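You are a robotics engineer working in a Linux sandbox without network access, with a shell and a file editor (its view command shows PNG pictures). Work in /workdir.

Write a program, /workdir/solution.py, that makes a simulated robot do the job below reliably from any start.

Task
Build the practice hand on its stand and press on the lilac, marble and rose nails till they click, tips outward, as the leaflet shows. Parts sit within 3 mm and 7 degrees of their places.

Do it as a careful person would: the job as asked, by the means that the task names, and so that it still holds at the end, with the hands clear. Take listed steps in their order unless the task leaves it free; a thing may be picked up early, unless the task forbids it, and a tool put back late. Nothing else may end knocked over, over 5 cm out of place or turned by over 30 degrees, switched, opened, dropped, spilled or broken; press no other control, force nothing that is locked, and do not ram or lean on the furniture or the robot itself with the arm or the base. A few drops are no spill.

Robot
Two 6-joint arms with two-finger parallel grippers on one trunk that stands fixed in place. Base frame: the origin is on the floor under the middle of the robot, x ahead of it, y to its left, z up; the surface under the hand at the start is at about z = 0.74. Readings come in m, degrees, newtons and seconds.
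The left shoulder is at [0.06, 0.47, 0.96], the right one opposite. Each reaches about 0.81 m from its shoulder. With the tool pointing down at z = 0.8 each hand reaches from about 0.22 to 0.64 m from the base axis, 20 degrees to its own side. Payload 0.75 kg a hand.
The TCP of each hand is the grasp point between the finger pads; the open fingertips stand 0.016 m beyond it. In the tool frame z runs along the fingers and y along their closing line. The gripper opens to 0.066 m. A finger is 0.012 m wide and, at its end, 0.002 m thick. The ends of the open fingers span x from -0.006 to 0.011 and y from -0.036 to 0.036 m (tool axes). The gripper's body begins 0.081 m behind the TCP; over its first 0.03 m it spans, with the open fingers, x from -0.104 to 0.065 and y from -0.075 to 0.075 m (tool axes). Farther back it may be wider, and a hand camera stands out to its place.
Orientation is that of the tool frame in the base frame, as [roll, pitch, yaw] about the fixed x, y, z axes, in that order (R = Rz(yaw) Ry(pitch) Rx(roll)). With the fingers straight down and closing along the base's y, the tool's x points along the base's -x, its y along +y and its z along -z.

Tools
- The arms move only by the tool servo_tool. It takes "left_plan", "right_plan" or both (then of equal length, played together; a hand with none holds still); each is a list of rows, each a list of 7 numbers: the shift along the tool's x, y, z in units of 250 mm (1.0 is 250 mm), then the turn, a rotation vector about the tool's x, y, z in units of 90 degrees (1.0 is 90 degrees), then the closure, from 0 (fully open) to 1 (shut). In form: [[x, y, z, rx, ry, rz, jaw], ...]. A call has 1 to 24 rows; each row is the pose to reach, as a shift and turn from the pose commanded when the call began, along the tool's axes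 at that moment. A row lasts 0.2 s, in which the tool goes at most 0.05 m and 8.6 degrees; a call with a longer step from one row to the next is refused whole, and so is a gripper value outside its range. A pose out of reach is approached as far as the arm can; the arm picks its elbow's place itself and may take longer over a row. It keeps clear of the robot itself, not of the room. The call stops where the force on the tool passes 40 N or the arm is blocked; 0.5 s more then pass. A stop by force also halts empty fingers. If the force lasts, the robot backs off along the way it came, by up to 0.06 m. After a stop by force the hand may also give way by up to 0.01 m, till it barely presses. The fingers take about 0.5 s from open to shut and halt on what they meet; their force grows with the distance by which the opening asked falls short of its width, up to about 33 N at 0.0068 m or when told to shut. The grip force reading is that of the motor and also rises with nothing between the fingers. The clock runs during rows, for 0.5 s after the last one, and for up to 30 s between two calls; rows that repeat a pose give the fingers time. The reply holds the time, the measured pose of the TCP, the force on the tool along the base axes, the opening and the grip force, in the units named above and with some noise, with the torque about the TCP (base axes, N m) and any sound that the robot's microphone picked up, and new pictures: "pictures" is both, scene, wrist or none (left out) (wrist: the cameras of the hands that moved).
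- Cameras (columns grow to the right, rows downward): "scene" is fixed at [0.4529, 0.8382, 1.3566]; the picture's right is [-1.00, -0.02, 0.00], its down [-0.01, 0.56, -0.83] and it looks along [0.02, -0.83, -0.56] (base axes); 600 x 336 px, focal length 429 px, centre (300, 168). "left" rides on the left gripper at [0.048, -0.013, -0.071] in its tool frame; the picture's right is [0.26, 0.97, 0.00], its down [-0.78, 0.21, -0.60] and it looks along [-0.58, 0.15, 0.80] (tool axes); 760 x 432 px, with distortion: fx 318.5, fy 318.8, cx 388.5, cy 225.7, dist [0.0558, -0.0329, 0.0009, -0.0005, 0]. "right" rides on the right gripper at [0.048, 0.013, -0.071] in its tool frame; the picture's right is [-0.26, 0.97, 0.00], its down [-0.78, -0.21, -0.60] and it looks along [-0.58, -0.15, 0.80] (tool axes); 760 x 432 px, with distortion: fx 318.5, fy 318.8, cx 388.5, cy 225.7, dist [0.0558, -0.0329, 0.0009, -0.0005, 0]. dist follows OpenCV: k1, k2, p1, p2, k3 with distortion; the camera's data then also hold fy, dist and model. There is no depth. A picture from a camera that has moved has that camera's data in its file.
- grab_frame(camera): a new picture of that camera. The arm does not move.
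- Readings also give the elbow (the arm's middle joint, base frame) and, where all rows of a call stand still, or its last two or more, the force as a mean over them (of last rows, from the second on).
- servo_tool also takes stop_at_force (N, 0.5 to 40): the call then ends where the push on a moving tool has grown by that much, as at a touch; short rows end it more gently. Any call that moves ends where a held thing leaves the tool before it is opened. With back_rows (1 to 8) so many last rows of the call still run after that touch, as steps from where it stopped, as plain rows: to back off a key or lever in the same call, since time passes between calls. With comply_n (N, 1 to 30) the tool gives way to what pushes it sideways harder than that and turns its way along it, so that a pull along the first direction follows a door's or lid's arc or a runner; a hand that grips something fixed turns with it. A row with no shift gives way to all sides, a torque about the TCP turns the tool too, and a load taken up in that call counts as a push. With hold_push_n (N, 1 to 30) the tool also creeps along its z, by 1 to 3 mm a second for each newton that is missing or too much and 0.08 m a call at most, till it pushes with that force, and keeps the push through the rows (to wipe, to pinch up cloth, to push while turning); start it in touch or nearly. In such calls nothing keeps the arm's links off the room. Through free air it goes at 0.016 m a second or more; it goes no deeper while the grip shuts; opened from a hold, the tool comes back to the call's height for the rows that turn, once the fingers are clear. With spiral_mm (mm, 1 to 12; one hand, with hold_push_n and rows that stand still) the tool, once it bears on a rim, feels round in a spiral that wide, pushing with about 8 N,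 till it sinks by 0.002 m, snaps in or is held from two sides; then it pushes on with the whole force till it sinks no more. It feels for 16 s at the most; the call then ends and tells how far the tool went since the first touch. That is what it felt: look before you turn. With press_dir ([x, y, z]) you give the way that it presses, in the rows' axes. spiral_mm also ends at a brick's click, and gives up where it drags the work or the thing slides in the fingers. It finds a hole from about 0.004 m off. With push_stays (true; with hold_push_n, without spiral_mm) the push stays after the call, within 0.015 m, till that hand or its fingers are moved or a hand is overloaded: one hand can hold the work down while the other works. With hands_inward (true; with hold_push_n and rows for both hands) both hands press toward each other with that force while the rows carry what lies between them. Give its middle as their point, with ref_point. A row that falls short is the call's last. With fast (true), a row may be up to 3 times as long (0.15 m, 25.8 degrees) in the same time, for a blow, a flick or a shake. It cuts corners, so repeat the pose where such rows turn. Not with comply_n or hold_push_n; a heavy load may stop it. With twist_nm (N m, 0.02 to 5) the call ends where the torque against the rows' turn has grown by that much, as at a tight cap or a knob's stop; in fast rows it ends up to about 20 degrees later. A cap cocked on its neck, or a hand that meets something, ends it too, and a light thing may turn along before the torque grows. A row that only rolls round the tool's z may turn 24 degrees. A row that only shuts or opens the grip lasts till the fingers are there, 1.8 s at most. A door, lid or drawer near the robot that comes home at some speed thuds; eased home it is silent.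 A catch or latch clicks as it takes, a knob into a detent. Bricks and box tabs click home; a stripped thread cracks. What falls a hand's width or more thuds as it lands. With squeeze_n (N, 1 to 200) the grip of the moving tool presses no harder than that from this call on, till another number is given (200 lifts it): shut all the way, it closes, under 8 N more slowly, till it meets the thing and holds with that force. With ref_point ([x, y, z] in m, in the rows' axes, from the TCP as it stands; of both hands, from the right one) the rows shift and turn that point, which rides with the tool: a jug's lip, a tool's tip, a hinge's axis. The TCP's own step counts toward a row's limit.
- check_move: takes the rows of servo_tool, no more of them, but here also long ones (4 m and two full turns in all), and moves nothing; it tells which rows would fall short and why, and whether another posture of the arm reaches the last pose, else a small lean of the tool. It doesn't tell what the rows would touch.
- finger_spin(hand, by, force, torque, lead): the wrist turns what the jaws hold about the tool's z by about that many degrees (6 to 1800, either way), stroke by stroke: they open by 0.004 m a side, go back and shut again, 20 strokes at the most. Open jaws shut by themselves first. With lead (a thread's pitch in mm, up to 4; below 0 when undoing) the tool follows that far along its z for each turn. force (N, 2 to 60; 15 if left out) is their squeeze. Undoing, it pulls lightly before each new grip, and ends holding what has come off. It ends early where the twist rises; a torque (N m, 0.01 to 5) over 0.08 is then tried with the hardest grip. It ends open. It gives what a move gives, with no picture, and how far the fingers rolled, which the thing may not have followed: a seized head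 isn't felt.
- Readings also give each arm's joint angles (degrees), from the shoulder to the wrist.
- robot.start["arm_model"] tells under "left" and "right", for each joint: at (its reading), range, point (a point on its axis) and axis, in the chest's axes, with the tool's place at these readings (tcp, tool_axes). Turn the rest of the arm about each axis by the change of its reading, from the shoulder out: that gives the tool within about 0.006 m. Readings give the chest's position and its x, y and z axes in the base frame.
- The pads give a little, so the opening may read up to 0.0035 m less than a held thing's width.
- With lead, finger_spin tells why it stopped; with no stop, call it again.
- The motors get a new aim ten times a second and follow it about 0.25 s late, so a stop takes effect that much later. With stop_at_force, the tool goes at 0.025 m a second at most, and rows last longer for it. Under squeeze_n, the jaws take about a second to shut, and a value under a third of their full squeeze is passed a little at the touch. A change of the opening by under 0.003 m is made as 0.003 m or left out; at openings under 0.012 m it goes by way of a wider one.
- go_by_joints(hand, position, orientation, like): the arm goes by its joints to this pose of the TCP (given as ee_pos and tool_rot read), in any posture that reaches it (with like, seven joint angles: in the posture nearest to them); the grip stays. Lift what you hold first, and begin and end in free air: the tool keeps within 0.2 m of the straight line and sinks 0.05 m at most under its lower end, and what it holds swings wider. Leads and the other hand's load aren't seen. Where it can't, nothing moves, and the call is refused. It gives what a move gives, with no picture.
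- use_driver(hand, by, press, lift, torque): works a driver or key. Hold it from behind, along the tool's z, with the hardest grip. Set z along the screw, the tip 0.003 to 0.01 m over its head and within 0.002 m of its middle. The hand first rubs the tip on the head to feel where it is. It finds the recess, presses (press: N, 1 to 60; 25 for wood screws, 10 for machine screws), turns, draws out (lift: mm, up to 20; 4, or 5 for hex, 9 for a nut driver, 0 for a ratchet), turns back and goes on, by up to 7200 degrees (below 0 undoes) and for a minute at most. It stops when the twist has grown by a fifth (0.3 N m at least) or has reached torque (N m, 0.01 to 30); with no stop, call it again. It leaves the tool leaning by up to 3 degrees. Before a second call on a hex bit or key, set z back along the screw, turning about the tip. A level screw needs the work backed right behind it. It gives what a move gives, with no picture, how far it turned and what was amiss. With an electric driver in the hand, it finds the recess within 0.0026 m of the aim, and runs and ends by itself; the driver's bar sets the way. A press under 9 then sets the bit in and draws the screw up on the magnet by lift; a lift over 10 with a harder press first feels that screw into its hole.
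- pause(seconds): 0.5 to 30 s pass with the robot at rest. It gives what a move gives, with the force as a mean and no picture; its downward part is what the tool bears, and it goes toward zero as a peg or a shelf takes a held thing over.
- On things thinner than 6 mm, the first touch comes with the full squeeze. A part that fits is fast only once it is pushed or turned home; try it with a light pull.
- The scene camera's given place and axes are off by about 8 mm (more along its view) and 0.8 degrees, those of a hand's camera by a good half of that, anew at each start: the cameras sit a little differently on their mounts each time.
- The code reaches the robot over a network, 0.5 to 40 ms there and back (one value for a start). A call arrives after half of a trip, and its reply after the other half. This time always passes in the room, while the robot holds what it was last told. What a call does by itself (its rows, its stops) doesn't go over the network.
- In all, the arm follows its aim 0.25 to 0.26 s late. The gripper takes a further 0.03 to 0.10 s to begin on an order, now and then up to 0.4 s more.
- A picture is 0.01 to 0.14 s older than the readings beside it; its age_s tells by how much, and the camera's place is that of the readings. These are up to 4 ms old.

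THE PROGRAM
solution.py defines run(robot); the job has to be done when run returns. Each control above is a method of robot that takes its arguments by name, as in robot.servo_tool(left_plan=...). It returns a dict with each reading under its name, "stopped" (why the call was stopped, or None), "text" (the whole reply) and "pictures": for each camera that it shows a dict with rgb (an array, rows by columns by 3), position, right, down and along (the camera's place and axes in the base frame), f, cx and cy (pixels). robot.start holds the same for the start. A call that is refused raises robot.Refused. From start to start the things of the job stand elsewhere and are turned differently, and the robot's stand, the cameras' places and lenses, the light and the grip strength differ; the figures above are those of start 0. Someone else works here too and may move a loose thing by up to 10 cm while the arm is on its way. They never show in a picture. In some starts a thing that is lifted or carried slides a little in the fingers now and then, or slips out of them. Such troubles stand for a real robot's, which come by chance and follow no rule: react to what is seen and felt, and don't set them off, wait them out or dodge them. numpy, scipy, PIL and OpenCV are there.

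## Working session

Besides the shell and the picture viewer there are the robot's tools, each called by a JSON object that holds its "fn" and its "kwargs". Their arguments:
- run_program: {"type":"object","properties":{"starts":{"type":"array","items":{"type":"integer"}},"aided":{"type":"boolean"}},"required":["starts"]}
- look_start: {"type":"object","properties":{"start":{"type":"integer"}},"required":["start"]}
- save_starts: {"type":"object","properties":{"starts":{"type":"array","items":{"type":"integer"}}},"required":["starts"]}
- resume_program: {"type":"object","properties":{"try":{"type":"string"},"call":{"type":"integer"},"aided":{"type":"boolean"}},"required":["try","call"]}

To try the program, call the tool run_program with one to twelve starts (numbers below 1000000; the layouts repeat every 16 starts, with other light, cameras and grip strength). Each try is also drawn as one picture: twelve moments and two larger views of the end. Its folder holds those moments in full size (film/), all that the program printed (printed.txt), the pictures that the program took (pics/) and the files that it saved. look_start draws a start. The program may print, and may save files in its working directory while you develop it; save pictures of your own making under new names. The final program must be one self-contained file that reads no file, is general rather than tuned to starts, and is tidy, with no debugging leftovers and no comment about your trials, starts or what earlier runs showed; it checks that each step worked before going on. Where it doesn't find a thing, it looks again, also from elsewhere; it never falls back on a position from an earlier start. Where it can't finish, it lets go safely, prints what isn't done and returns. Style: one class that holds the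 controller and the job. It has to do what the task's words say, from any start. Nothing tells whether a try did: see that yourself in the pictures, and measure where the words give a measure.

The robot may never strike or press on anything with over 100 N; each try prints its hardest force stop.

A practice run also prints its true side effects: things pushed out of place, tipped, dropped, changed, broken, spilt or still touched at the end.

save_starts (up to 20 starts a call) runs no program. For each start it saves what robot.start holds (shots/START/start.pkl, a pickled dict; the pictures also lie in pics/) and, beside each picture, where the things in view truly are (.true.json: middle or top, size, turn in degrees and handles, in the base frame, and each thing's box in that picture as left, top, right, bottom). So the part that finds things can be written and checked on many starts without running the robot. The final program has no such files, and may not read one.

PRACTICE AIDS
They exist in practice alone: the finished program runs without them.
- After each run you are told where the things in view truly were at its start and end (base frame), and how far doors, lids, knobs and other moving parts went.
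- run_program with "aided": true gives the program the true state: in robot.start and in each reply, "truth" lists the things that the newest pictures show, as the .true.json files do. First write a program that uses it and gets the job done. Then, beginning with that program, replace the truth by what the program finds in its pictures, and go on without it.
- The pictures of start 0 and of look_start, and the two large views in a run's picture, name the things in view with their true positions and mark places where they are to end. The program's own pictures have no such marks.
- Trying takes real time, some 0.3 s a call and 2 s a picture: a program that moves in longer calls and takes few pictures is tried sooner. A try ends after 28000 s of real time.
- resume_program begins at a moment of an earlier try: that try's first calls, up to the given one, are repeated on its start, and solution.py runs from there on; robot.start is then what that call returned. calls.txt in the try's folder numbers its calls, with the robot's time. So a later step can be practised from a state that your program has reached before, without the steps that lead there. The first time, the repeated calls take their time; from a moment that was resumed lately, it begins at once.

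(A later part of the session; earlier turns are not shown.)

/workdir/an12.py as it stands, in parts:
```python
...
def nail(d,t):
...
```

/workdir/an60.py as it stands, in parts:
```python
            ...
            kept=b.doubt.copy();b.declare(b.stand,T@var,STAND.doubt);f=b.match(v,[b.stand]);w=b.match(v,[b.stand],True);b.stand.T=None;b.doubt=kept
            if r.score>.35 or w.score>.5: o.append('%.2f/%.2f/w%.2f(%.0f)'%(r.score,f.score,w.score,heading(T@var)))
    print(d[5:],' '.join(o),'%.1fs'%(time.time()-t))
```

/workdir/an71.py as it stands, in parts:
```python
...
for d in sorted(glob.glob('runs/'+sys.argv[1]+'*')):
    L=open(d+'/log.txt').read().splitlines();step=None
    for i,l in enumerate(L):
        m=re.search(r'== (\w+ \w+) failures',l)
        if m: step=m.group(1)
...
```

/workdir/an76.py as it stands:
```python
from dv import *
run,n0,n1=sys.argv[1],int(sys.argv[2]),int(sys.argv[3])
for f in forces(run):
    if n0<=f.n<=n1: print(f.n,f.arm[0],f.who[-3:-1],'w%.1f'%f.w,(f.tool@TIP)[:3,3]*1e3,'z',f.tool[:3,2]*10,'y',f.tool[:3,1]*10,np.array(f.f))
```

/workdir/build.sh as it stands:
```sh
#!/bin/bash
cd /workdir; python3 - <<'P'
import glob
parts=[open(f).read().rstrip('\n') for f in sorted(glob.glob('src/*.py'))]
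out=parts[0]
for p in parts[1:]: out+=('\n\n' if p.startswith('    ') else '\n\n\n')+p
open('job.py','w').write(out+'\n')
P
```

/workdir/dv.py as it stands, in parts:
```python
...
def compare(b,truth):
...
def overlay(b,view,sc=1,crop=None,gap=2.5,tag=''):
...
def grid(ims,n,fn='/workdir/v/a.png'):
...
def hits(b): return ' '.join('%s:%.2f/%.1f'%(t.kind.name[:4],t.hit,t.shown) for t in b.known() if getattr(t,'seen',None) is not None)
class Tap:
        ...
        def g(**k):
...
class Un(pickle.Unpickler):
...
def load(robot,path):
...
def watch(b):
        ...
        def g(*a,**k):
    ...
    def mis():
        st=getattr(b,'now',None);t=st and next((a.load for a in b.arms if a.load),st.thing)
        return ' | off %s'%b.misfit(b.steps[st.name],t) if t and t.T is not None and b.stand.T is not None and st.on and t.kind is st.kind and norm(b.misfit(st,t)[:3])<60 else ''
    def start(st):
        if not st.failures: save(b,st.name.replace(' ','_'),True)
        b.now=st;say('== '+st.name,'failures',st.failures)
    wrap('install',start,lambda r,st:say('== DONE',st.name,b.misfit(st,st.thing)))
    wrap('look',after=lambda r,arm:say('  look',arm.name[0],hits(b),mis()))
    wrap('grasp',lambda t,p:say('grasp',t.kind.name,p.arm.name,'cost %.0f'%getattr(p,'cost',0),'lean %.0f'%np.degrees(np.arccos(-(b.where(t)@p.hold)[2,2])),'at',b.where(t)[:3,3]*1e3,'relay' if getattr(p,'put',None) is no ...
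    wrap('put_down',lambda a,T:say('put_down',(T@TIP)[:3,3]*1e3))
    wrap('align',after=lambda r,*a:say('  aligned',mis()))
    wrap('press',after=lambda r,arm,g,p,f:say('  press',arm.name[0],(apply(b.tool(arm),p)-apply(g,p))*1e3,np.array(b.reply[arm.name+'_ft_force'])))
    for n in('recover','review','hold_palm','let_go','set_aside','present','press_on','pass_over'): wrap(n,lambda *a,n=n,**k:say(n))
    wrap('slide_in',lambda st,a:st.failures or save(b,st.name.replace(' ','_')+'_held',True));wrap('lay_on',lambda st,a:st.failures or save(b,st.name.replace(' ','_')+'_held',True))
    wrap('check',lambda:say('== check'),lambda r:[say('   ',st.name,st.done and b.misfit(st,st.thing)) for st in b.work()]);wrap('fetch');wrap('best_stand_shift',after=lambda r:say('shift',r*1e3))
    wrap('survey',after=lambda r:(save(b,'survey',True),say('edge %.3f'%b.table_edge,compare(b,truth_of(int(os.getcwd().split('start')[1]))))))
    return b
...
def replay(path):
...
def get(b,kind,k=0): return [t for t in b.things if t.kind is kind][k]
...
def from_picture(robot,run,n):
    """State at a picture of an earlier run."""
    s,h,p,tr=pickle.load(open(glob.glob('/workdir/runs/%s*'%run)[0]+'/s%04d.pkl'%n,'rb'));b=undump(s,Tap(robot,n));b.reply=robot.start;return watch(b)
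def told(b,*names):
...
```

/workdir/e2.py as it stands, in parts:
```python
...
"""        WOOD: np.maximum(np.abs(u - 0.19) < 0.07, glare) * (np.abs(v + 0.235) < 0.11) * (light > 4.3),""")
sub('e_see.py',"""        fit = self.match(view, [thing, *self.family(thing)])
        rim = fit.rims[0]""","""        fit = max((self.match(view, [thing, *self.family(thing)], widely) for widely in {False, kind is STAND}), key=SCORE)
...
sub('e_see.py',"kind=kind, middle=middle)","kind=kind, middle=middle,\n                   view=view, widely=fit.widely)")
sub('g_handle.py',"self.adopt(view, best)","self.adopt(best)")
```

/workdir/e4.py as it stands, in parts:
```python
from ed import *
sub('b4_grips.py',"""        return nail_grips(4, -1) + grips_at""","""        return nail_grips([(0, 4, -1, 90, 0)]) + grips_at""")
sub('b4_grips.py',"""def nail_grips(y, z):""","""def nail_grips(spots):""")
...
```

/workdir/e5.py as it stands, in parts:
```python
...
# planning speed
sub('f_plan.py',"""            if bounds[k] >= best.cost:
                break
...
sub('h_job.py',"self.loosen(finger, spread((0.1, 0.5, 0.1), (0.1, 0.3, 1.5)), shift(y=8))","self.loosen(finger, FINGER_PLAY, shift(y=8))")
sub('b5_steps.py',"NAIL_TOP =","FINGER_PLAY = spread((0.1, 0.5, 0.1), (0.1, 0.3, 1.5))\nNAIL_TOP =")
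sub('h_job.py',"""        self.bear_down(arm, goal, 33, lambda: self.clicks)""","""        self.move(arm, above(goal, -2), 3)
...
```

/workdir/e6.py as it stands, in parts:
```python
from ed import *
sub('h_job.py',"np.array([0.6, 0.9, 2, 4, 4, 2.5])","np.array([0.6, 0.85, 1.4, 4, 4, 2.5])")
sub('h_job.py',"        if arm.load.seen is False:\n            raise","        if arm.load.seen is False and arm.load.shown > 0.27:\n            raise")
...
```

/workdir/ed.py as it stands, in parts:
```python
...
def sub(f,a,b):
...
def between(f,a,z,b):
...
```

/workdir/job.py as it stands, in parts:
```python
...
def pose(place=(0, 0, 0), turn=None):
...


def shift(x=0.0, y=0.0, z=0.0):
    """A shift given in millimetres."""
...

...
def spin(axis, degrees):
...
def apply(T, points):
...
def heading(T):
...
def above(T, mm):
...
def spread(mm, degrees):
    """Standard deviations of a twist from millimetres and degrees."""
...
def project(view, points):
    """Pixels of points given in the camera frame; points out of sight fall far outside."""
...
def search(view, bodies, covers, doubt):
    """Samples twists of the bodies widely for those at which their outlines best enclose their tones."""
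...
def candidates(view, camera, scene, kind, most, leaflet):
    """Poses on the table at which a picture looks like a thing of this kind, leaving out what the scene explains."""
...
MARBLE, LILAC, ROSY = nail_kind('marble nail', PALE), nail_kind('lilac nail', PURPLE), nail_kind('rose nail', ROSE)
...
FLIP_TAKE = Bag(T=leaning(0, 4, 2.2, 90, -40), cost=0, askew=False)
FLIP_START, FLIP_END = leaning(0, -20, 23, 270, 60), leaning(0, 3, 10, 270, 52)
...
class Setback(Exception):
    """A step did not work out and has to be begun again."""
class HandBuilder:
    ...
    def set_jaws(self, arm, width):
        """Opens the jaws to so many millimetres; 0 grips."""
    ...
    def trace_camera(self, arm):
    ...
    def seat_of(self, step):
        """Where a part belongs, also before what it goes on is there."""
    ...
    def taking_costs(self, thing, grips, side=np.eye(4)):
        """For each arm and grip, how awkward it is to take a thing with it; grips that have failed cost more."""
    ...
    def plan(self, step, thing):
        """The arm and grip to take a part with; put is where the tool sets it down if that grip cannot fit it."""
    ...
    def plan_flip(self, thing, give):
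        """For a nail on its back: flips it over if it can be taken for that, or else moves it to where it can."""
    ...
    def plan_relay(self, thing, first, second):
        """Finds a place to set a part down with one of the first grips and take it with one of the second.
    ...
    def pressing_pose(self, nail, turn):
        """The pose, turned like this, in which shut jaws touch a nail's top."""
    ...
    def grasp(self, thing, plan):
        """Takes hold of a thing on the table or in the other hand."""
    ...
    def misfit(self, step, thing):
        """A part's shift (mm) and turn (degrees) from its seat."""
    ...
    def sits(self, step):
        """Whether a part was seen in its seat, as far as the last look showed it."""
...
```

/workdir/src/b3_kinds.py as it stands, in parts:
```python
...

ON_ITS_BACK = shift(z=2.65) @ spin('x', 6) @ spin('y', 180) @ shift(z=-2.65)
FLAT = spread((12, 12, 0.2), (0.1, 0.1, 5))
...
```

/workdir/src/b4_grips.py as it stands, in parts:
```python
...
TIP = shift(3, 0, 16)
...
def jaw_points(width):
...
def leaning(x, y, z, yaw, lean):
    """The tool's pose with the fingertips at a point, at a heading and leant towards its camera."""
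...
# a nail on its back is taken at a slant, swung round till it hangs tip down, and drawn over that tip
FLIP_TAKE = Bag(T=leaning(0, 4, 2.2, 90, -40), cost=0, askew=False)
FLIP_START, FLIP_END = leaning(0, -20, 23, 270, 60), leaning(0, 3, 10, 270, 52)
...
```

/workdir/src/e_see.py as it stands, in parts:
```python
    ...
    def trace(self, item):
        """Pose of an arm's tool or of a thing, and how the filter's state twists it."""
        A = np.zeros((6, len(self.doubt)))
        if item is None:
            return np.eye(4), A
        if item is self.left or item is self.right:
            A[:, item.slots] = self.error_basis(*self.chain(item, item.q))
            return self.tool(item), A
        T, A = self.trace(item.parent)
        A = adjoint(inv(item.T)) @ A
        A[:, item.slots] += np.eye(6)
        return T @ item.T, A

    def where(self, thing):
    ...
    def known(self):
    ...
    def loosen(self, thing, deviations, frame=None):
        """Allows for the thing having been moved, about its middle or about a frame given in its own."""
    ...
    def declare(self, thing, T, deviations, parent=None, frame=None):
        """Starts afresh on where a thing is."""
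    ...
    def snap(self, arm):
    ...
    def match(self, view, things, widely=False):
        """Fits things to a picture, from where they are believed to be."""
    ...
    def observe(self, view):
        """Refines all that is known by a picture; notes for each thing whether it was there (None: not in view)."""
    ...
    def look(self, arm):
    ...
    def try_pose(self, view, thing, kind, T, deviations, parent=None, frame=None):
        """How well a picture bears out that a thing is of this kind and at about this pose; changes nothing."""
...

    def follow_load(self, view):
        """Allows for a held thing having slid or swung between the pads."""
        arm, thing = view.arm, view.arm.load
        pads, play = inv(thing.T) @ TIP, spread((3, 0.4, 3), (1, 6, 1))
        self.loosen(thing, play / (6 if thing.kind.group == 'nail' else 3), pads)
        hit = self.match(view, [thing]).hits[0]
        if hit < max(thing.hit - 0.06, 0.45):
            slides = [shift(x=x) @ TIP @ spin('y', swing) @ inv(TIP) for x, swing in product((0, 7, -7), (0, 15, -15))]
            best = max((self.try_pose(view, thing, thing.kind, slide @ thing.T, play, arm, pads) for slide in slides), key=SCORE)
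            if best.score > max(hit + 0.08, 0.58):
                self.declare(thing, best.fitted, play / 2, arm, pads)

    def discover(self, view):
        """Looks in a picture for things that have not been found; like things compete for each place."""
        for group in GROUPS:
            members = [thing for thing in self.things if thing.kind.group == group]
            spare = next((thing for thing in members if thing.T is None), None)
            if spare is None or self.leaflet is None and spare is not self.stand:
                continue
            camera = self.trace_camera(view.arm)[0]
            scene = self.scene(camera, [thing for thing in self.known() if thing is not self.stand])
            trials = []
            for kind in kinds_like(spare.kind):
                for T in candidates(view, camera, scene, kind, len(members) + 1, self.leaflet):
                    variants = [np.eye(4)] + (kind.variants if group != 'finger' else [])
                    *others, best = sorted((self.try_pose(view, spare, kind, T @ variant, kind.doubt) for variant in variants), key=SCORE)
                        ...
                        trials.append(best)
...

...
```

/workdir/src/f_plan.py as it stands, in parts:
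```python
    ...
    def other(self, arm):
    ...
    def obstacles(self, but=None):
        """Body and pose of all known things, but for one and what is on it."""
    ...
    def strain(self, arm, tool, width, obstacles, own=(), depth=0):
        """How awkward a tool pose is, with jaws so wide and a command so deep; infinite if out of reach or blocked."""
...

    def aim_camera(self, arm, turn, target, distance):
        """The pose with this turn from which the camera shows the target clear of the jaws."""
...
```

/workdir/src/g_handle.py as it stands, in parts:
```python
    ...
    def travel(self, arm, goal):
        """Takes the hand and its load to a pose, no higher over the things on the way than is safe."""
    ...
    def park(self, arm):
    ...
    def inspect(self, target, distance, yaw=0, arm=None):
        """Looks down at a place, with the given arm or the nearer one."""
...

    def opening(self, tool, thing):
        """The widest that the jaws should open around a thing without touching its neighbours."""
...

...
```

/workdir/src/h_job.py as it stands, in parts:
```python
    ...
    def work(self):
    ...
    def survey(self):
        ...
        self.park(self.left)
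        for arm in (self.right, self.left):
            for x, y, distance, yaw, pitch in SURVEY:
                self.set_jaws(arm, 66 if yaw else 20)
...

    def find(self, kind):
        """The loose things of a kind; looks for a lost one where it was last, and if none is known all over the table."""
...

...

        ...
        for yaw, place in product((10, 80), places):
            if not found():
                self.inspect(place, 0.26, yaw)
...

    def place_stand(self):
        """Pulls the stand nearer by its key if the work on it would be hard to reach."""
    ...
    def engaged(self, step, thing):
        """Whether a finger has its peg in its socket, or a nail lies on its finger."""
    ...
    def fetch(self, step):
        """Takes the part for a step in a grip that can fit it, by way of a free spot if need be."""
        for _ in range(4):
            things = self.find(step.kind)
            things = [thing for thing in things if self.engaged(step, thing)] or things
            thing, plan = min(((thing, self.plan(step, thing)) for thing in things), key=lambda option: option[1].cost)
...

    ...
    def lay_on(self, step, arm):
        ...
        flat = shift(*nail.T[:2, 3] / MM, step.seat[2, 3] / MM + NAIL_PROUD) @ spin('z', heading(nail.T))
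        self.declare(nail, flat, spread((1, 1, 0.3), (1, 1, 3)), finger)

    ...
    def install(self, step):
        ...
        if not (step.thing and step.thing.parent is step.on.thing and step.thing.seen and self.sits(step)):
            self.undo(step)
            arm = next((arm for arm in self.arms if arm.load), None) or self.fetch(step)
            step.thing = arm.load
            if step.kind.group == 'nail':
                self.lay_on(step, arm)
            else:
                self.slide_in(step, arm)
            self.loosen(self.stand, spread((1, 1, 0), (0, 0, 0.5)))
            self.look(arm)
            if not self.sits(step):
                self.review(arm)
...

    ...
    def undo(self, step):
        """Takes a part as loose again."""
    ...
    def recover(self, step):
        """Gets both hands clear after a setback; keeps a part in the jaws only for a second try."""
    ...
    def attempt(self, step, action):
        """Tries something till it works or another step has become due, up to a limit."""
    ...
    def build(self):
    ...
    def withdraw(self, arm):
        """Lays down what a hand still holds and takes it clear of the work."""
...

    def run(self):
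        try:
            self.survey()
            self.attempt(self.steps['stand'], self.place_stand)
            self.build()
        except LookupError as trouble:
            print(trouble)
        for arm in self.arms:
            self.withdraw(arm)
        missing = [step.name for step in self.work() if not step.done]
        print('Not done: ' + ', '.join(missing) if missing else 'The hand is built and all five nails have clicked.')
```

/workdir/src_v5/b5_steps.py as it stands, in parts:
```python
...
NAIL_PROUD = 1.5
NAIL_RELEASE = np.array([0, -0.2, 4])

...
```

```bash
cd /workdir && cp -r src src_v6 && python3 - <<'P'
from ed import *
sub('b3_kinds.py',"spin('x', 6) @ spin('y', 180)","spin('x', -6) @ spin('y', 180)")
sub('b4_grips.py',"leaning(0, 4, 2.2, 90, -40)","leaning(0, 4, 2.2, 90, -37)")
sub('b5_steps.py',"np.array([0, -0.2, 4])","np.array([0, -0.7, 4])")
# one routine for trying other poses
between('e_see.py',"    def follow_load(self, view):","    def discover(",'''    def try_instead(self, view, thing, hit, poses, play, frame=None):
        """Takes the best of some other poses for a thing if a picture clearly prefers it."""
        best = max((self.try_pose(view, thing, thing.kind, T, play, thing.parent, frame) for T in poses), key=SCORE)
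        if best.score > max(hit + 0.08, 0.58):
            self.declare(thing, best.fitted, play / 2, thing.parent, frame)
            thing.hit, thing.seen = best.score, True

    def follow_load(self, view):
        """Allows for a held thing having slid or swung between the pads."""
        thing = view.arm.load
        pads, play = inv(thing.T) @ TIP, spread((3, 0.4, 3), (1, 6, 1))
        self.loosen(thing, play / (6 if thing.kind.group == 'nail' else 3), pads)
        hit = self.match(view, [thing]).hits[0]
        if hit < max(thing.hit - 0.06, 0.45):
            slides = [shift(x=x) @ TIP @ spin('y', swing) @ inv(TIP) for x, swing in product((0, 7, -7), (0, 15, -15))]
            self.try_instead(view, thing, hit, [slide @ thing.T for slide in slides], play, pads)

    def look_at_seat(self, arm, step):
        """Looks at a part that has been let go on its seat, where a nail may have swung round."""
        view, thing = self.look(arm), step.thing
        if step.kind.group == 'nail' and thing.seen is not None and thing.hit < 0.62:
            turns = [thing.T @ spin('z', yaw) for yaw in range(-80, 81, 20)]
            self.try_instead(view, thing, thing.hit, turns, spread((3, 3, 1), (3, 3, 8)))

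''')
sub('f_plan.py',"    def aim_camera(self",'''    def low_vantage(self, thing, aside):
        """The arm and a pose from which its camera sees a thing closely and from low down, so many degrees off end-on."""
        options = []
        for arm, yaw, lean in product(self.arms, {90 - aside, 90 + aside, 270 - aside, 270 + aside}, (42, 30, 18)):
            T = self.aim_camera(arm, spin('z', heading(self.where(thing)) + yaw) @ spin('y', -lean) @ DOWN, self.middle(thing), 0.12)
            T = above(T, max(0, TABLE + 0.025 - apply(T, jaw_points(66))[:, 2].min()) / MM)
            options.append(Bag(cost=self.strain(arm, T, 66, self.obstacles()) + (42 - lean) / 3, arm=arm, tool=T))
        return min(options, key=COST)

    def aim_camera(self''')
sub('g_handle.py',"    def opening(self",'''    def examine(self, nail):
        """Finds out how high a stray nail lies and whether on its back, which shows only from low down."""
        self.inspect(self.middle(nail), 0.17)
        if nail.T is None:
            return
        middle, along = self.middle(nail), self.where(nail)[:3, 1]
        flat = pose([*middle[:2], TABLE]) @ spin('z', np.arctan2(-along[0], along[1]) / DEG) @ pose(-nail.kind.body.centre * (1, 1, 0))
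        poses = [above(flat, height) @ side for height in nail.kind.lies for side in (np.eye(4), ON_ITS_BACK)]
        play, scores = spread((3, 3, 1.5), (1, 1, 4)), []
        for aside in (0, 35, 80):
            spot = self.low_vantage(nail, aside)
            if np.isfinite(spot.cost) and len(scores) < 2:
                self.park(self.other(spot.arm))
                self.set_jaws(spot.arm, 66)
                self.travel(spot.arm, spot.tool)
                view = self.snap(spot.arm)
                scores.append([self.try_pose(view, nail, nail.kind, T, play).score for T in poses])
        if scores and np.mean(scores, 0).max() > 0.5:
            self.declare(nail, poses[np.mean(scores, 0).argmax()], play)
            self.observe(view)
        if nail.T is not None:
            nail.last = None

    def opening(self''')
sub('h_job.py',"""            things = self.find(step.kind)
            things = [thing""","""            for thing in self.find(step.kind):
                if step.kind.group == 'nail' and thing.T is not None and thing.last is not None and not self.engaged(step, thing):
                    self.examine(thing)
            things = self.find(step.kind)
            things = [thing""")
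sub('h_job.py',"""            self.loosen(self.stand, spread((1, 1, 0), (0, 0, 0.5)))
            self.look(arm)
""","""            self.loosen(self.stand, spread((1, 1, 0), (0, 0, 0.5)))
            self.look_at_seat(arm, step)
""")
sub('h_job.py',"spread((1, 1, 0.3), (1, 1, 3)), finger)","spread((1, 1, 0.3), (1, 1, 4)), finger)")
P
grep -n "last" src/*.py | head -30; python3 lg.py 053_start65 600 680 all | cut -c1-220
```

```text
src/c_head.py:30:        self.things = [Bag(kind=kind, T=None, parent=None, last=None, seen=None, hit=0, best_hit=0, shown=0) for kind in KINDS]
src/d_arm.py:145:        rows, last = [], arm.aim
src/d_arm.py:147:            step = self.miss(self.chain(arm, last)[0], self.chain(arm, q)[0])
src/d_arm.py:149:            rows += [last + (q - last) * k / n for k in range(1, n + 1)]
src/d_arm.py:150:            last = q
src/e_see.py:58:        thing.last = self.middle(thing)
src/g_handle.py:70:            nail.last = None
src/g_handle.py:78:        """Makes sure that the last look showed a thing about where it was expected."""
src/g_handle.py:192:        self.inspect(thing.last, 0.19, 30, arm)
src/h_job.py:28:        """The loose things of a kind; looks for a lost one where it was last, and if none is known all over the table."""
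src/h_job.py:33:            return [thing.last for thing in self.things if thing.kind is kind and thing.T is None and thing.last is not None]
src/h_job.py:36:        for last in lost():
src/h_job.py:37:            places.sort(key=lambda place: norm(place - last[:2]))
src/h_job.py:40:                    self.inspect(last, distance, yaw)
src/h_job.py:78:                if step.kind.group == 'nail' and thing.T is not None and thing.last is not None and not self.engaged(step, thing):
src/h_job.py:114:        """Carries the held part to the last station before its seat."""
src/h_job.py:231:        """Whether a part was seen in its seat, as far as the last look showed it."""
##### 053_start65
 603 1394s   look r crad:0.60/0.3 long:0.75/0.6 marb:0.87/0.5 medi:0.67/0.6 lila:0.69/0.9 medi:0.70/0.4 thum:0.67/0.4 lila:0.79/1.0 rose:0.87/0.6
 603 1395s grasp lilac nail left cost 2 lean 24 at [322.5 -82.9 737.4]
 607 1404s   look l crad:0.62/0.1 long:0.75/0.3 marb:0.67/0.3 medi:0.73/0.5 lila:0.80/0.7 lila:0.69/1.0 rose:0.88/1.0
 609 1407s   look l stan:0.88/0.0 crad:0.69/0.0 lila:0.79/1.0 rose:0.87/1.0
 617 1413s   press l [-0.6  2.   1.5] [-1.5  5.9  1.5]
 618 1414s   press l [-1.1  1.2  1.6] [0.  0.6 1.7]
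 619 1415s   press l [-0.7  0.7  1.5] [-1.4  2.4  9.1]
 621 1417s   width 12.200000000000001 [ 0.   0.9 -1.6  0.3  0.  -0. ]
 621 1417s present
 624 1421s   look l crad:0.78/0.0 rose:0.88/0.6 lila:0.77/0.6
 626 1428s   look l stan:0.77/0.2 crad:0.70/0.4 palm:0.84/0.2 long:0.80/0.5 marb:0.76/0.4 medi:0.68/0.4 lila:0.78/1.0 medi:0.83/0.4 marb:0.84/0.6 shor:0.83/0.3 lila:0.80/0.5  | off [ 0.5 -2.3 19.2 -0.3  0.2 -0. ]
 628 1433s   look l stan:0.81/0.2 crad:0.70/0.4 palm:0.85/0.2 long:0.79/0.5 marb:0.78/0.5 medi:0.69/0.3 lila:0.79/1.0 medi:0.82/0.4 marb:0.82/0.7 shor:0.74/0.3 lila:0.76/0.5  | off [ 1.9 -0.6 12.3  0.2 -0.1 -0.3]
 631 1439s   aligned  | off [ 0.1  0.3  4.6  0.2 -0.1  0.4]
 632 1441s   look l stan:0.84/0.1 crad:0.71/0.3 palm:0.82/0.4 long:0.78/0.4 marb:0.79/0.5 medi:0.66/0.3 lila:0.77/0.6 medi:0.82/0.4 marb:0.81/0.6 shor:0.76/0.2 lila:0.71/0.3  | off [-0.5  0.2  4.5  0.3 -0.   0. ]
 632 1441s let_go
 636 1448s   look l stan:0.86/0.4 crad:0.64/0.4 palm:0.84/0.6 long:0.82/0.4 marb:0.75/0.4 medi:0.76/0.2 lila:0.78/1.0 medi:0.82/0.6 marb:0.86/0.5 shor:0.30/0.5 lila:0.47/0.5  | off [-0.9  0.1  1.5 -0.   0.1 -0.1]
 636 1448s press_on
 636 1456s hold_palm
 639 1464s   look r stan:0.82/0.4 crad:0.57/0.5 palm:0.77/0.7 long:0.80/0.3 marb:0.77/0.4 medi:0.74/0.4 medi:0.78/0.7 marb:0.72/0.7 shor:0.64/0.7 lila:0.66/0.9 thum:0.76/0.8  | off [ -2.1  -0.1   1.6   0.    0.2 -14.1]
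 643 1468s   press r [ 0.4 -1.2  0.7] [-3.7 -3.2  2.4]
 644 1471s   press r [ 0.5 -1.1  0.6] [5.3 3.  5.1]
 645 1474s   press r [ 0.6 -1.6  0.5] [-3.9 -1.6  9.4]
 646 1477s   press r [ 0.6 -1.7  0.4] [-0.2  2.1 18.4]
 647 1480s   press r [ 0.7 -1.7  0.1] [-0.7  1.3 25.1]
 651 1489s   look l stan:0.81/0.2 crad:0.62/0.4 long:0.72/0.5 marb:0.78/0.4 medi:0.60/0.3 lila:0.76/1.0 medi:0.83/0.5 marb:0.82/0.5 shor:0.20/0.3 lila:0.57/0.3  | off [ -2.1   0.    1.6  -0.1   0.2 -14.8]
 656 1505s   press l [ 0.1  0.2 -1.6] [ 1.8 -1.2  1.4]
 657 1508s   press l [-0.4  0.3 -1.9] [ 1.8 -2.9  3.9]
 658 1511s   press l [-0.7  0.7 -2. ] [-0.3  1.1  5.3]
 659 1513s   press l [-0.8  0.6 -2.5] [-0.3  1.3 13. ]
 660 1516s   press l [-0.7  0.9 -2.8] [ 0.5 -0.5 18.5]
 661 1519s    >> heard: snap
 661 1519s   press l [-0.8  1.1 -3.8] [ 0.6  0.9 23.9]
 669 1534s == DONE little nail [ -1.7  -0.    0.2  -0.6   0.2 -11.2]
 669 1534s == thumb nail failures 0
 669 1535s grasp rose nail right cost 2 lean 24 at [ 376.  -174.3  758. ]
 672 1542s   look r crad:0.75/0.1 rose:0.77/1.0
 674 1546s   look r rose:0.87/1.0
 680 1550s   width 12.5 [ 0.   0.3 -0.2  0.7 -0.1 -0. ]
 680 1550s present
```

```bash
cd /workdir && ./build.sh && python3 an71.py 053_start65 | tail -3; python3 an71.py 053_start69 | tail -6; python3 an71.py 053_start67 | tail -6; cat > an81.py <<'P'
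from dv import *
# look_at_seat on every picture after a nail's release
ims=[]
for d in sorted(glob.glob('runs/'+sys.argv[1]+'*')):
    L=open(d+'/log.txt').read().splitlines();step=None
    for i,l in enumerate(L):
        m=re.search(r'== (\w+ \w+) failures',l)
        if m: step=m.group(1)
        if l.endswith('let_go') and step and 'nail' in step:
            nxt=next((x for x in L[i:] if ' look ' in x),None)
            b,v=replay(d+'/s%04d.pkl'%int(nxt[:4]));st=b.steps[step];nail=st.thing
            if nail is None or nail.T is None or nail.parent is not st.on.thing: continue
            b.look=lambda arm:(b.observe(v),v)[1]
            h0=[];ti=b.try_instead
            def ti2(*a,**k): h0.append(nail.hit);return ti(*a,**k)
            b.try_instead=ti2
            b.look_at_seat(v.arm,st)
            F=b.where(st.on.thing);fc=apply(F,st.on.kind.body.centre);tr=v.truth
            f=min([t for t in tr if 'finger' in t['name'] and 'board' not in t['name'] or 'thumb' in t['name']],key=lambda t:norm(fc-t['centre']))
            n=min([t for t in tr if t['name']==nail.kind.name],key=lambda t:norm(b.seat_of(st)[:3,3]-t['centre']),default=None)
            ty=n and (n['yaw']-f['yaw']+180)%360-180
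            if h0 or abs(ty or 0)>3 or not b.sits(st): print(d[-2:],nxt[:4],step,'true yaw',ty,n and n['tilt'],'hit',np.round(h0,2),'%.2f'%nail.hit,nail.seen,b.misfit(st,nail),b.sits(st))
P
python3 an81.py 053
```

```text
65  632 little l tip  3.1  2.5 w12.2 |est -0.5  0.2  4.5   0  0 |true -1.0 -0.9  3.9  -1  1 |after -1.5 -0.8  1.9 -17  0 |est -0.9  0.1  1.5  -0 -0
65  689 thumb  r tip  3.2  1.0 w12.5 |est  0.3  0.5  4.0  -0  1 |true  0.7 -0.3  3.9   0  2 |after - |est  0.3  0.5  1.5  -0 -0
65  813 thumb  r tip  1.2  3.4 w11.8 |est  0.2  0.5  4.0  -0  1 |true  0.1  0.5  3.9   0  2 |after -0.0 -0.9  1.9   0  0 |est  0.1  0.1  1.5   0  0
69  363 middle r tip  4.0  1.6 w12.7 |est -0.6 -0.6  4.1  -0 -0 |true  0.1  0.1  2.9   0  0 |after  0.1 -1.1  1.9   0  0 |est  0.5 -0.5  1.6   0  0
69  458 ring n r tip  4.0  2.1 w12.7 |est -0.2  0.1  3.7   0 -2 |true -0.7 -0.3  3.9   1  2 |after -0.3 -0.3  1.9   6  0 |est -1.6  0.8  1.6   3  0
69  516 index  r tip  4.2  1.3 w12.7 |est -0.2 -0.1  5.0   0 -0 |true  0.1 -0.9  4.9   0  1 |after  0.1 -0.9  1.9   0  0 |est -0.5 -0.2  1.5  -0 -0
69  599 little l tip  2.2  2.6 w12.2 |est  0.0  0.2  4.0  -0 -0 |true -0.4 -0.5  3.9  -1  2 |after  0.9 -0.0  1.9  52  0 |est  0.0  0.2  1.5  -0  0
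67  362 middle r tip  4.1  2.2 w12.4 |est  0.0  0.1  5.1  -0 -1 |true -0.7  0.1  4.9   1  1 |after -0.3 -1.9  1.9   2  0 |est -0.3 -0.1  1.5   2 -0
67  450 ring n l tip  1.2  2.6 w11.9 |est -0.0 -0.1  5.1   0  0 |true  0.6 -0.4  4.9   1  2 |after 45.2 -5.5 -0.1  17  0 |est -0.0 -0.1  1.5   0  0
64  629 thumb nail true yaw -8.0 0 hit [] 0.76 True [-0.2 -0.   1.5  0.1 -0.1 -5.4] False
64  702 thumb nail true yaw -7.0 0 hit [] 0.73 True [ 1.  -0.1 -1.5  0.7 -1.5 -4.9] False
65  636 little nail true yaw -17.0 0 hit [0.5] 0.67 True [ -3.4   0.8   1.6  -1.9  -0.4 -17.6] False
65  693 thumb nail true yaw None None hit [0.] 0.00 False [ 0.3  0.5  1.5 -0.   0.  -0.3] False
66  632 little nail true yaw -3.0 7 hit [0.5] 0.65 True [ 0.5  2.9  2.2  2.2  0.8 -2.7] False
67  454 ring nail true yaw 17.0 0 hit [0.] 0.00 False [-0.  -0.1  1.5  0.   0.   0.4] False
68  562 index nail true yaw -1.0 7 hit [0.6] 0.77 True [ 0.5  1.8  2.2  6.1  0.4 -0.7] False
69  462 ring nail true yaw 6.0 0 hit [] 0.81 True [-1.6  0.8  1.6  0.2  0.2  3.3] True
69  603 little nail true yaw 52.0 0 hit [0.3] 0.64 True [-0.5  2.7  1.8 -0.9 -0.7 58.6] False
70  605 little nail true yaw 1.0 0 hit [0.6] 0.72 True [ 0.  -2.   1.4  0.3 -0.6  2.1] True
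73  562 little nail true yaw 2.0 0 hit [0.5] 0.53 True [-0.  -0.4  1.5 -0.   0.   1.9] True
74  424 ring nail true yaw -11.0 0 hit [] 0.79 True [-0.3 -0.5  1.6 -0.4 -0.1 -8.4] False
74  473 ring nail true yaw 1.0 7 hit [] 0.74 True [-0.3  2.4  1.8  0.7  0.   1.5] False
74  670 little nail true yaw 0.0 7 hit [0.5] 0.59 True [-1.4  2.   2.   2.7  0.3 -8.5] False
74  695 little nail true yaw -1.0 0 hit [0.6] 0.61 True [-0.2 -0.4  1.5 -0.4  0.  -3.5] True
77  593 little nail true yaw -2.0 0 hit [0.5] 0.49 True [-0.6 -0.2  1.5 -0.1 -0.1 -1.1] True
```

```bash
cd /workdir && python3 - <<'P'
from ed import *
sub('e_see.py',"""        T, A = self.trace(item.parent)
""","""        if item.T is None:
            raise Setback(f'the {item.kind.name} is lost from sight')
        T, A = self.trace(item.parent)
""")
sub('h_job.py',"spread((1, 1, 0.3), (1, 1, 4)), finger)","spread((1, 1, 0.3), (1, 1, 5)), finger)")
sub('h_job.py',"""        for arm in (self.right, self.left):
            for x, y""","""        for tour, arm in enumerate((self.right, self.left, self.right)):
            if tour == 2 and len(self.known()) >= len(self.things) - 1:
                break
            for x, y""")
sub('h_job.py',"""        self.look(arm)
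        goal = self.pressing_pose(nail, plan.tool)
""","""        self.look(arm)
        if abs(self.misfit(step, nail)[5]) > 6:
            raise Setback(f'the {step.name} lies askew')
        goal = self.pressing_pose(nail, plan.tool)
""")
sub('h_job.py',"""            self.undo(step)
            arm = next((arm for arm in self.arms if arm.load), None) or self.fetch(step)
""","""            self.undo(step)
            arm = next((arm for arm in self.arms if arm.load), None)
            if arm is None and not self.steps['palm'].done:
                self.place_stand()
            arm = arm or self.fetch(step)
""")
between('h_job.py',"    def run(self):",None,'''    def run(self):
        try:
            self.attempt(self.steps['stand'], self.survey)
            self.build()
        except LookupError as trouble:
            print(trouble)
        finally:
            for arm in self.arms:
                self.withdraw(arm)
        missing = [step.name for step in self.work() if not step.done]
        print('Not done: ' + ', '.join(missing) if missing else 'The hand is built and all five nails have clicked.')
''')
P
./build.sh; cat > xflip2.py <<'P'
from dv import *
# nails put on their backs (or dropped), then found and flipped with no help from the truth
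def true_of(b,t,near):
    c=[x for x in b.reply.get('truth') or [] if x['name']==t.kind.name]
    return min(c,key=lambda x:norm(np.array(x['centre'])-near)) if c else None
def report(b,t,tag):
    if t.T is None: print(b.robot.n,tag,'lost');return
    x=true_of(b,t,b.middle(t));T=b.where(t)
    print(b.robot.n,tag,t.kind.name,'est tilt %.0f hit %.2f'%(np.degrees(np.arccos(T[2,2])),t.hit),x and ('true tilt',x['tilt'],'err',(b.middle(t)-x['centre'])*1e3,'z %.0f'%(x['centre'][2]*1e3)),flush=True)
def stray(b,kind):
    for k in range(3):
        c=[u for u in b.things if u.kind is kind and u.last is not None]
        if not c: return None
        t=c[0]
        if t.T is None:
            for d,y in (0.26,0),(.22,80),(.22,-60):
                if t.T is None: b.inspect(t.last,d,y)
        if t.T is None: print('not found');return None
        b.examine(t);report(b,t,'examined')
        if t.T is not None: return t
def run(robot,path,rounds=2):
    b=load(robot,path)
    for kind in (MARBLE,ROSY,LILAC):
        t=b.find(kind)[0]
        for k in range(rounds*2):
          try:
            over=b.where(t)[2,2]<0;zero=np.zeros((2,len(kind.grips)))
            if over: p=b.plan_flip(t,zero)
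            else:
                p=b.plan_relay(t,([Bag(T=FLIP_END)],b.taking_costs(t,[FLIP_TAKE])),([FLIP_TAKE],np.zeros((2,1))));p.grip=FLIP_TAKE;p.hold=FLIP_TAKE.T
                if np.isinf(p.cost): p=b.plan_relay(t,(kind.grips,b.taking_costs(t,kind.grips)+[g.cost for g in kind.grips]),([FLIP_TAKE],np.zeros((2,1))))
            if np.isinf(p.cost): print('no plan');break
            b.grasp(t,p);print(b.robot.n,kind.name,'over' if over else 'up','flip' if p.grip is FLIP_TAKE else 'relay','cost %.0f'%p.cost,p.arm.name,'w',p.arm.width,flush=True)
            (b.flip if p.grip is FLIP_TAKE else b.put_down)(p.arm,p.put)
          except Setback as e:
            print(b.robot.n,'setback',e);b.recover(b.steps['thumb nail'])
          t=stray(b,kind) or t
          if t.T is None: break
P
cat > solution.py <<'P'
import sys; sys.path.insert(0,'/workdir')
import xflip2
def run(robot): xflip2.run(robot,'053_start74/survey')
P
```

```text
(no output)
```

{"fn": "resume_program", "kwargs": {"try": "053_start74", "call": 29, "aided": true}}

```text
start 74: the program crashed; ended at 684 s after 201 calls; force stops 0; side effects: hand nail ring on the floor; picture: runs/059_start74/film.png
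truly, at the start (base frame, m): hand stand middle [0.443, 0.072, 0.759], turned -90.0 degrees; purple cradle bar middle [0.283, 0.195, 0.754], turned 81.0 degrees; practice palm middle [0.467, 0.246, 0.758], turned 2.0 degrees; long practice finger middle [0.409, -0.076, 0.754], turned -110.0 degrees; practice thumb middle [0.446, -0.13, 0.755], turned -90.0 degrees; medium practice finger middle [0.44, -0.172, 0.754], turned 93.0 degrees; short practice finger middle [0.445, -0.21, 0.754], turned -90.0 degrees; medium practice finger middle [0.437, -0.25, 0.754], turned -90.0 degrees; lilac nail middle [0.322, -0.13, 0.76], turned -90.0 degrees; rose nail middle [0.322, -0.17, 0.76], turned -90.0 degrees; marble nail middle [0.322, -0.21, 0.76], turned -90.0 degrees; lilac nail middle [0.322, -0.25, 0.76], turned -90.0 degrees; finger board middle [0.395, -0.17, 0.749], turned -90.0 degrees; palm board middle [0.41, 0.275, 0.743], turned -90.0 degrees; leaflet middle [0.741, 0.114, 0.873], turned -98.0 degrees
truly, at the end (base frame, m): hand stand middle [0.443, 0.072, 0.759], turned -90.0 degrees; purple cradle bar middle [0.283, 0.195, 0.754], turned 81.0 degrees; practice palm middle [0.467, 0.246, 0.758], turned 2.0 degrees; long practice finger middle [0.402, -0.077, 0.754], turned -110.0 degrees; practice thumb middle [0.44, -0.131, 0.755], turned -90.0 degrees; medium practice finger middle [0.434, -0.174, 0.754], turned 94.0 degrees; short practice finger middle [0.442, -0.212, 0.754], turned -89.0 degrees; medium practice finger middle [0.431, -0.251, 0.754], turned -90.0 degrees; lilac nail middle [0.316, -0.132, 0.76], turned -90.0 degrees; rose nail middle [0.328, -0.171, 0.76], turned -90.0 degrees; marble nail middle [0.317, -0.212, 0.76], turned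 -90.0 degrees; lilac nail middle [0.317, -0.252, 0.76], turned -90.0 degrees; palm board middle [0.41, 0.275, 0.743], turned -90.0 degrees; finger board middle [0.389, -0.172, 0.749], turned -90.0 degrees; leaflet middle [0.741, 0.114, 0.873], turned -98.0 degrees
40 marble nail up flip cost 10 right w 12.9
45 setback the marble nail slipped out
63 examined marble nail est tilt 175 hit 0.71 ('true tilt', 174, 'err', array([ 3.3, -6.9,  4.4]), 'z 748')
78 marble nail over flip cost 20 right w 13.299999999999999
84 setback the marble nail slipped out
101 examined marble nail est tilt 175 hit 0.65 ('true tilt', 174, 'err', array([ 6.3, -1.6,  3.1]), 'z 748')
115 marble nail over flip cost 14 right w 12.9
122 setback the marble nail slipped out
not found
Traceback (most recent call last):
  File "solution.py", line 3, in run
    def run(robot): xflip2.run(robot,'053_start74/survey')
                    ~~~~~~~~~~^^^^^^^^^^^^^^^^^^^^^^^^^^^^
  File "/workdir/xflip2.py", line 24, in run
    t=b.find(kind)[0]
      ~~~~~~^^^^^^
  File "/workdir/job.py", line 1737, in find
    raise LookupError(f'no {kind.name} is to be seen')
LookupError: no rose nail is to be seen
```

```bash
cd /workdir && python3 lg.py 059 30 140 all | cut -c1-200; python3 an76.py 059 38 46
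```

```text
##### 059_start74
  31    8s   look r long:0.84/1.0 medi:0.86/0.6 thum:0.85/0.5 marb:0.86/1.0 lila:0.87/1.0 rose:0.88/0.3
  33   11s   look r long:0.85/0.6 marb:0.81/1.0 lila:0.87/0.7 rose:0.88/0.3
  40   19s   width 12.9 [-0.  -0.1 -0.3 -0.6  0.  -0. ]
  45   33s    >> stopped in row 5 (right hand): the held thing left the tool; the commanded pose is now the measured one
  45   33s recover
  46   34s review
  50   45s   look l stan:0.79/1.1 palm:0.85/0.9 long:0.61/0.2 thum:0.58/0.4
  54   55s   look r medi:0.86/1.1 medi:0.85/1.0 shor:0.86/1.1 thum:0.80/1.1 marb:0.87/1.0 marb:0.87/1.0 lila:0.78/0.8 lila:0.88/1.0 rose:0.84/1.0
  56   58s   look r long:0.69/0.1 medi:0.84/1.1 medi:0.86/1.1 shor:0.85/1.1 thum:0.81/1.1 marb:0.84/1.0 marb:0.85/1.0 lila:0.78/1.0 lila:0.88/1.0 rose:0.87/1.0
  63   77s grasp marble nail right cost 20 lean 36 at [ 346.4 -183.6  755. ] relay
  66   83s   look r long:0.81/0.6 medi:0.85/0.2 medi:0.86/1.1 shor:0.86/0.4 thum:0.88/0.6 marb:0.84/1.0 marb:0.84/1.0 lila:0.87/1.0 rose:0.87/1.0
  68   86s   look r medi:0.85/0.9 shor:0.85/0.9 thum:0.84/0.2 marb:0.83/1.0 marb:0.83/0.5 lila:0.86/0.8 rose:0.85/0.9
  74   97s   press r [0.  1.4 4.1] [1.9 2.2 0.9]
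  75  100s   press r [0.  1.5 3.8] [ 1.4 -0.6  3.1]
  76  102s   press r [-0.8  0.9  1.5] [0.9 0.7 4.7]
  78  105s   width 13.299999999999999 [-0.2 -0.6  1.4  0.2 -0.   0. ]
  84  121s    >> stopped in row 7 (right hand): the held thing left the tool; the commanded pose is now the measured one
  84  121s recover
  85  122s review
  89  133s   look l stan:0.79/1.1 palm:0.86/0.9 long:0.07/0.2 thum:0.30/0.4
  93  141s   look r stan:0.39/0.1 medi:0.80/1.1 medi:0.78/1.0 shor:0.84/1.1 thum:0.78/1.1 marb:0.88/1.0 marb:0.85/1.0 lila:0.79/1.0 lila:0.86/1.0
  95  145s   look r long:0.77/0.4 medi:0.86/1.1 medi:0.85/1.1 shor:0.86/1.1 thum:0.79/0.6 marb:0.86/1.0 marb:0.81/0.5 lila:0.86/0.8
 101  161s grasp marble nail right cost 14 lean 36 at [ 382.5 -204.7  753.7] relay
 104  169s   look r medi:0.81/0.4 medi:0.87/1.1 shor:0.87/1.0 thum:0.84/0.8 marb:0.83/1.0 marb:0.86/1.0 lila:0.87/0.6
 106  173s   look r medi:0.82/0.2 medi:0.87/0.8 shor:0.86/0.5 thum:0.79/0.2 marb:0.85/1.0 marb:0.82/1.0 lila:0.86/0.3
 111  178s   press r [-0.4 -1.1  4.2] [-2.7 -0.9  0.7]
 112  179s   press r [ 1.2 -2.7  2.9] [-0.3  1.3  1.6]
 113  182s   press r [ 0.8 -2.9  2.4] [-2.8 -1.5  5.1]
 115  184s   width 12.9 [ 0.1 -2.6  2.5  0.7 -0.   0.1]
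 122  205s    >> stopped in row 11 (right hand): the held thing left the tool; the commanded pose is now the measured one
 122  205s recover
 123  207s review
 127  222s   look l stan:0.80/1.1 palm:0.86/0.9 thum:0.43/0.2
 129  229s    >> heard: thud, thud
 131  234s   look r stan:0.00/0.1 medi:0.81/1.1 medi:0.86/1.0 shor:0.73/1.0 thum:0.78/0.9 marb:0.85/1.0 lila:0.81/1.0 lila:0.87/1.0
 133  241s   look r long:0.82/1.1 medi:0.78/1.1 medi:0.85/0.8 shor:0.75/0.7 thum:0.81/1.1 marb:0.86/1.0 lila:0.77/1.0 lila:0.86/1.0
 136  250s   look r medi:0.75/0.6 medi:0.86/1.1 shor:0.72/0.6 thum:0.84/0.8 marb:0.87/1.0 lila:0.88/1.0
 138  256s   look r long:0.83/0.7 medi:0.82/1.1 medi:0.83/1.0 shor:0.74/1.1 thum:0.82/1.1 marb:0.86/1.0 lila:0.86/1.0 lila:0.88/1.0
 140  262s   look r long:0.82/1.1 medi:0.82/1.1 shor:0.75/1.1 thum:0.83/0.4 marb:0.86/1.0 lila:0.84/1.0 lila:0.87/0.7
38 r ['reach_for', 'settle'] w27.9 [330.7 -96.1 763.9] z [-5.9  0.2 -8.1] y [ 0.2 10.   0.1] [-1.9 -2.8  0.4]
39 r ['grasp'] w12.9 [330.8 -96.  763.9] z [-5.9  0.2 -8.1] y [ 0.2 10.   0.1] [6.4 5.1 0. ]
40 r ['grasp'] w12.9 [330.7 -95.9 763.8] z [-5.9  0.2 -8.1] y [ 0.2 10.   0.1] [5.1 4.4 0.4]
41 r ['flip', 'travel'] w11.6 [ 335.5 -159.3  800.4] z [-5.1  7.1 -4.9] y [-6.1  1.1  7.9] [ 7.6  3.2 -4.9]
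42 r ['flip', 'travel'] w11.6 [ 348.2 -207.9  777.1] z [-0.   8.7 -5. ] y [-10.    0.    0.1] [ 0.   0.2 -1.4]
43 r ['flip', 'settle'] w11.6 [ 351.5 -208.2  771.2] z [-0.   8.7 -5. ] y [-10.  -0.   0.] [-0.8 -0.3 -2.1]
44 r ['flip'] w12.2 [ 351.8 -208.1  771.3] z [-0.   8.7 -5. ] y [-10.  -0.  -0.] [ 0.8 -0.6 -0.1]
45 r ['flip', 'move'] w0.0 [ 349.5 -216.8  764.5] z [-0.1  8.4 -5.5] y [-10.   -0.    0.1] [-0.5 -0.6 -1.4]
46 r ['rise', 'move'] w0.0 [ 348.4 -216.6  792.9] z [-0.1  8.4 -5.5] y [-10.   -0.1   0.1] [-1.2 -0.1 -0.7]
```

View /workdir/runs/059_start74/film.png

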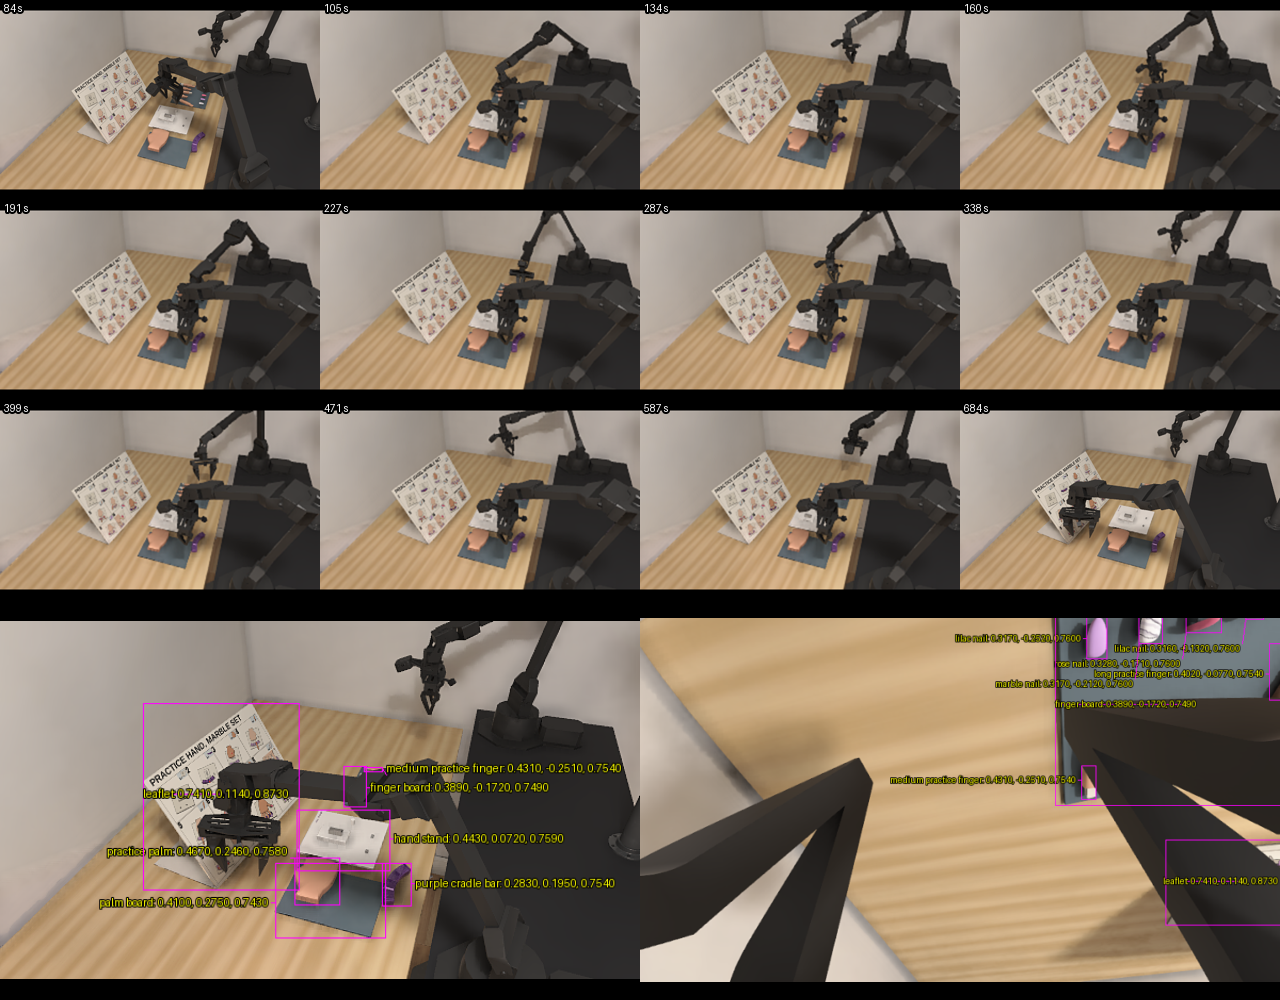

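```bash
cd /workdir && cat > an82.py <<'P'
from dv import *
ims=[]
for n in (68,93,131,133,136,138):
    b,v=replay('runs/059_start74/s%04d.pkl'%n)
    b.observe(v);cam=b.trace_camera(v.arm)[0]
    scene=b.scene(cam,[t for t in b.known() if t is not b.stand])
    sp=next((t for t in b.things if t.T is None and t.kind.group=='nail'),None)
    if sp:
      for T in candidates(v,cam,scene,ROSY,6,b.leaflet):
        r=[b.try_pose(v,sp,ROSY,T@x,ROSY.doubt) for x in [np.eye(4)]+ROSY.variants]
        print(n,T[:3,3]*1e3,['%.2f/%.2f'%(x.score,x.shown) for x in r])
    print(n,[(t['centre'],t['tilt']) for t in v.truth if 'rose' in t['name']],compare(b,v.truth)[-150:])
    c=project(v,apply(inv(cam),np.array([.328,-.171,.76]))).astype(int);X,Y=np.clip(c,[100,70],[660,362])
    ims.append(overlay(b,v,2,(X-100,Y-70,X+100,Y+70),tag=str(n)))
grid(ims,3)
P
python3 an82.py
```

```text
68 [([0.322, -0.17, 0.76], 0)] -1|t0/0  thumb 4,-7,4|-1|t0/0  marble 3,-5,5|-1|t175/174  marble 3,-5,5|-1|t0/0  lilac  4,-5,5|-1|t0/0  lilac  2,-125,5|-1|t1/0  rose n 3,-5,5|-1|t0/0
93 [([0.329, -0.171, 0.76], 74)] /0  short  7,-6,4|-1|t0/0  thumb 9,-6,4|-1|t0/0  marble nail LOST  marble 7,-3,5|-1|t0/0  lilac  8,-3,4|-1|t0/0  lilac  6,-3,5|-1|t1/0  rose nail LOST
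131 [([0.328, -0.171, 0.76], 72)] 0  short  5,-4,4|-2|t0/0  thumb 10,-5,4|-1|t0/0  marble nail LOST  marble 7,-1,4|-2|t1/0  lilac  9,-1,4|-2|t1/0  lilac  6,-1,4|-1|t2/0  rose nail LOST
133 [([0.328, -0.171, 0.76], 72)] 0  short  5,-4,4|-2|t0/0  thumb 10,-5,4|-1|t0/0  marble nail LOST  marble 7,-1,4|-2|t1/0  lilac  9,-1,4|-2|t1/0  lilac  6,-2,4|-1|t2/0  rose nail LOST
136 [ 336.5 -176.5  758. ] ['0.42/1.00', '0.38/1.00']
136 [ 327.5 -175.   758. ] ['0.46/1.00', '0.45/1.00']
136 [([0.328, -0.171, 0.76], 72)]   short  5,-4,4|-2|t0/0  thumb 10,-5,4|-1|t0/0  marble nail LOST  marble 7,-1,4|-2|t1/0  lilac  10,-1,4|-2|t1/0  lilac  6,-1,4|-1|t2/0  rose nail LOST
138 [([0.328, -0.171, 0.76], 72)]   short  5,-4,4|-2|t0/0  thumb 10,-5,4|-1|t0/0  marble nail LOST  marble 7,-1,4|-2|t1/0  lilac  10,-1,4|-2|t1/0  lilac  6,-1,4|-1|t2/0  rose nail LOST
```

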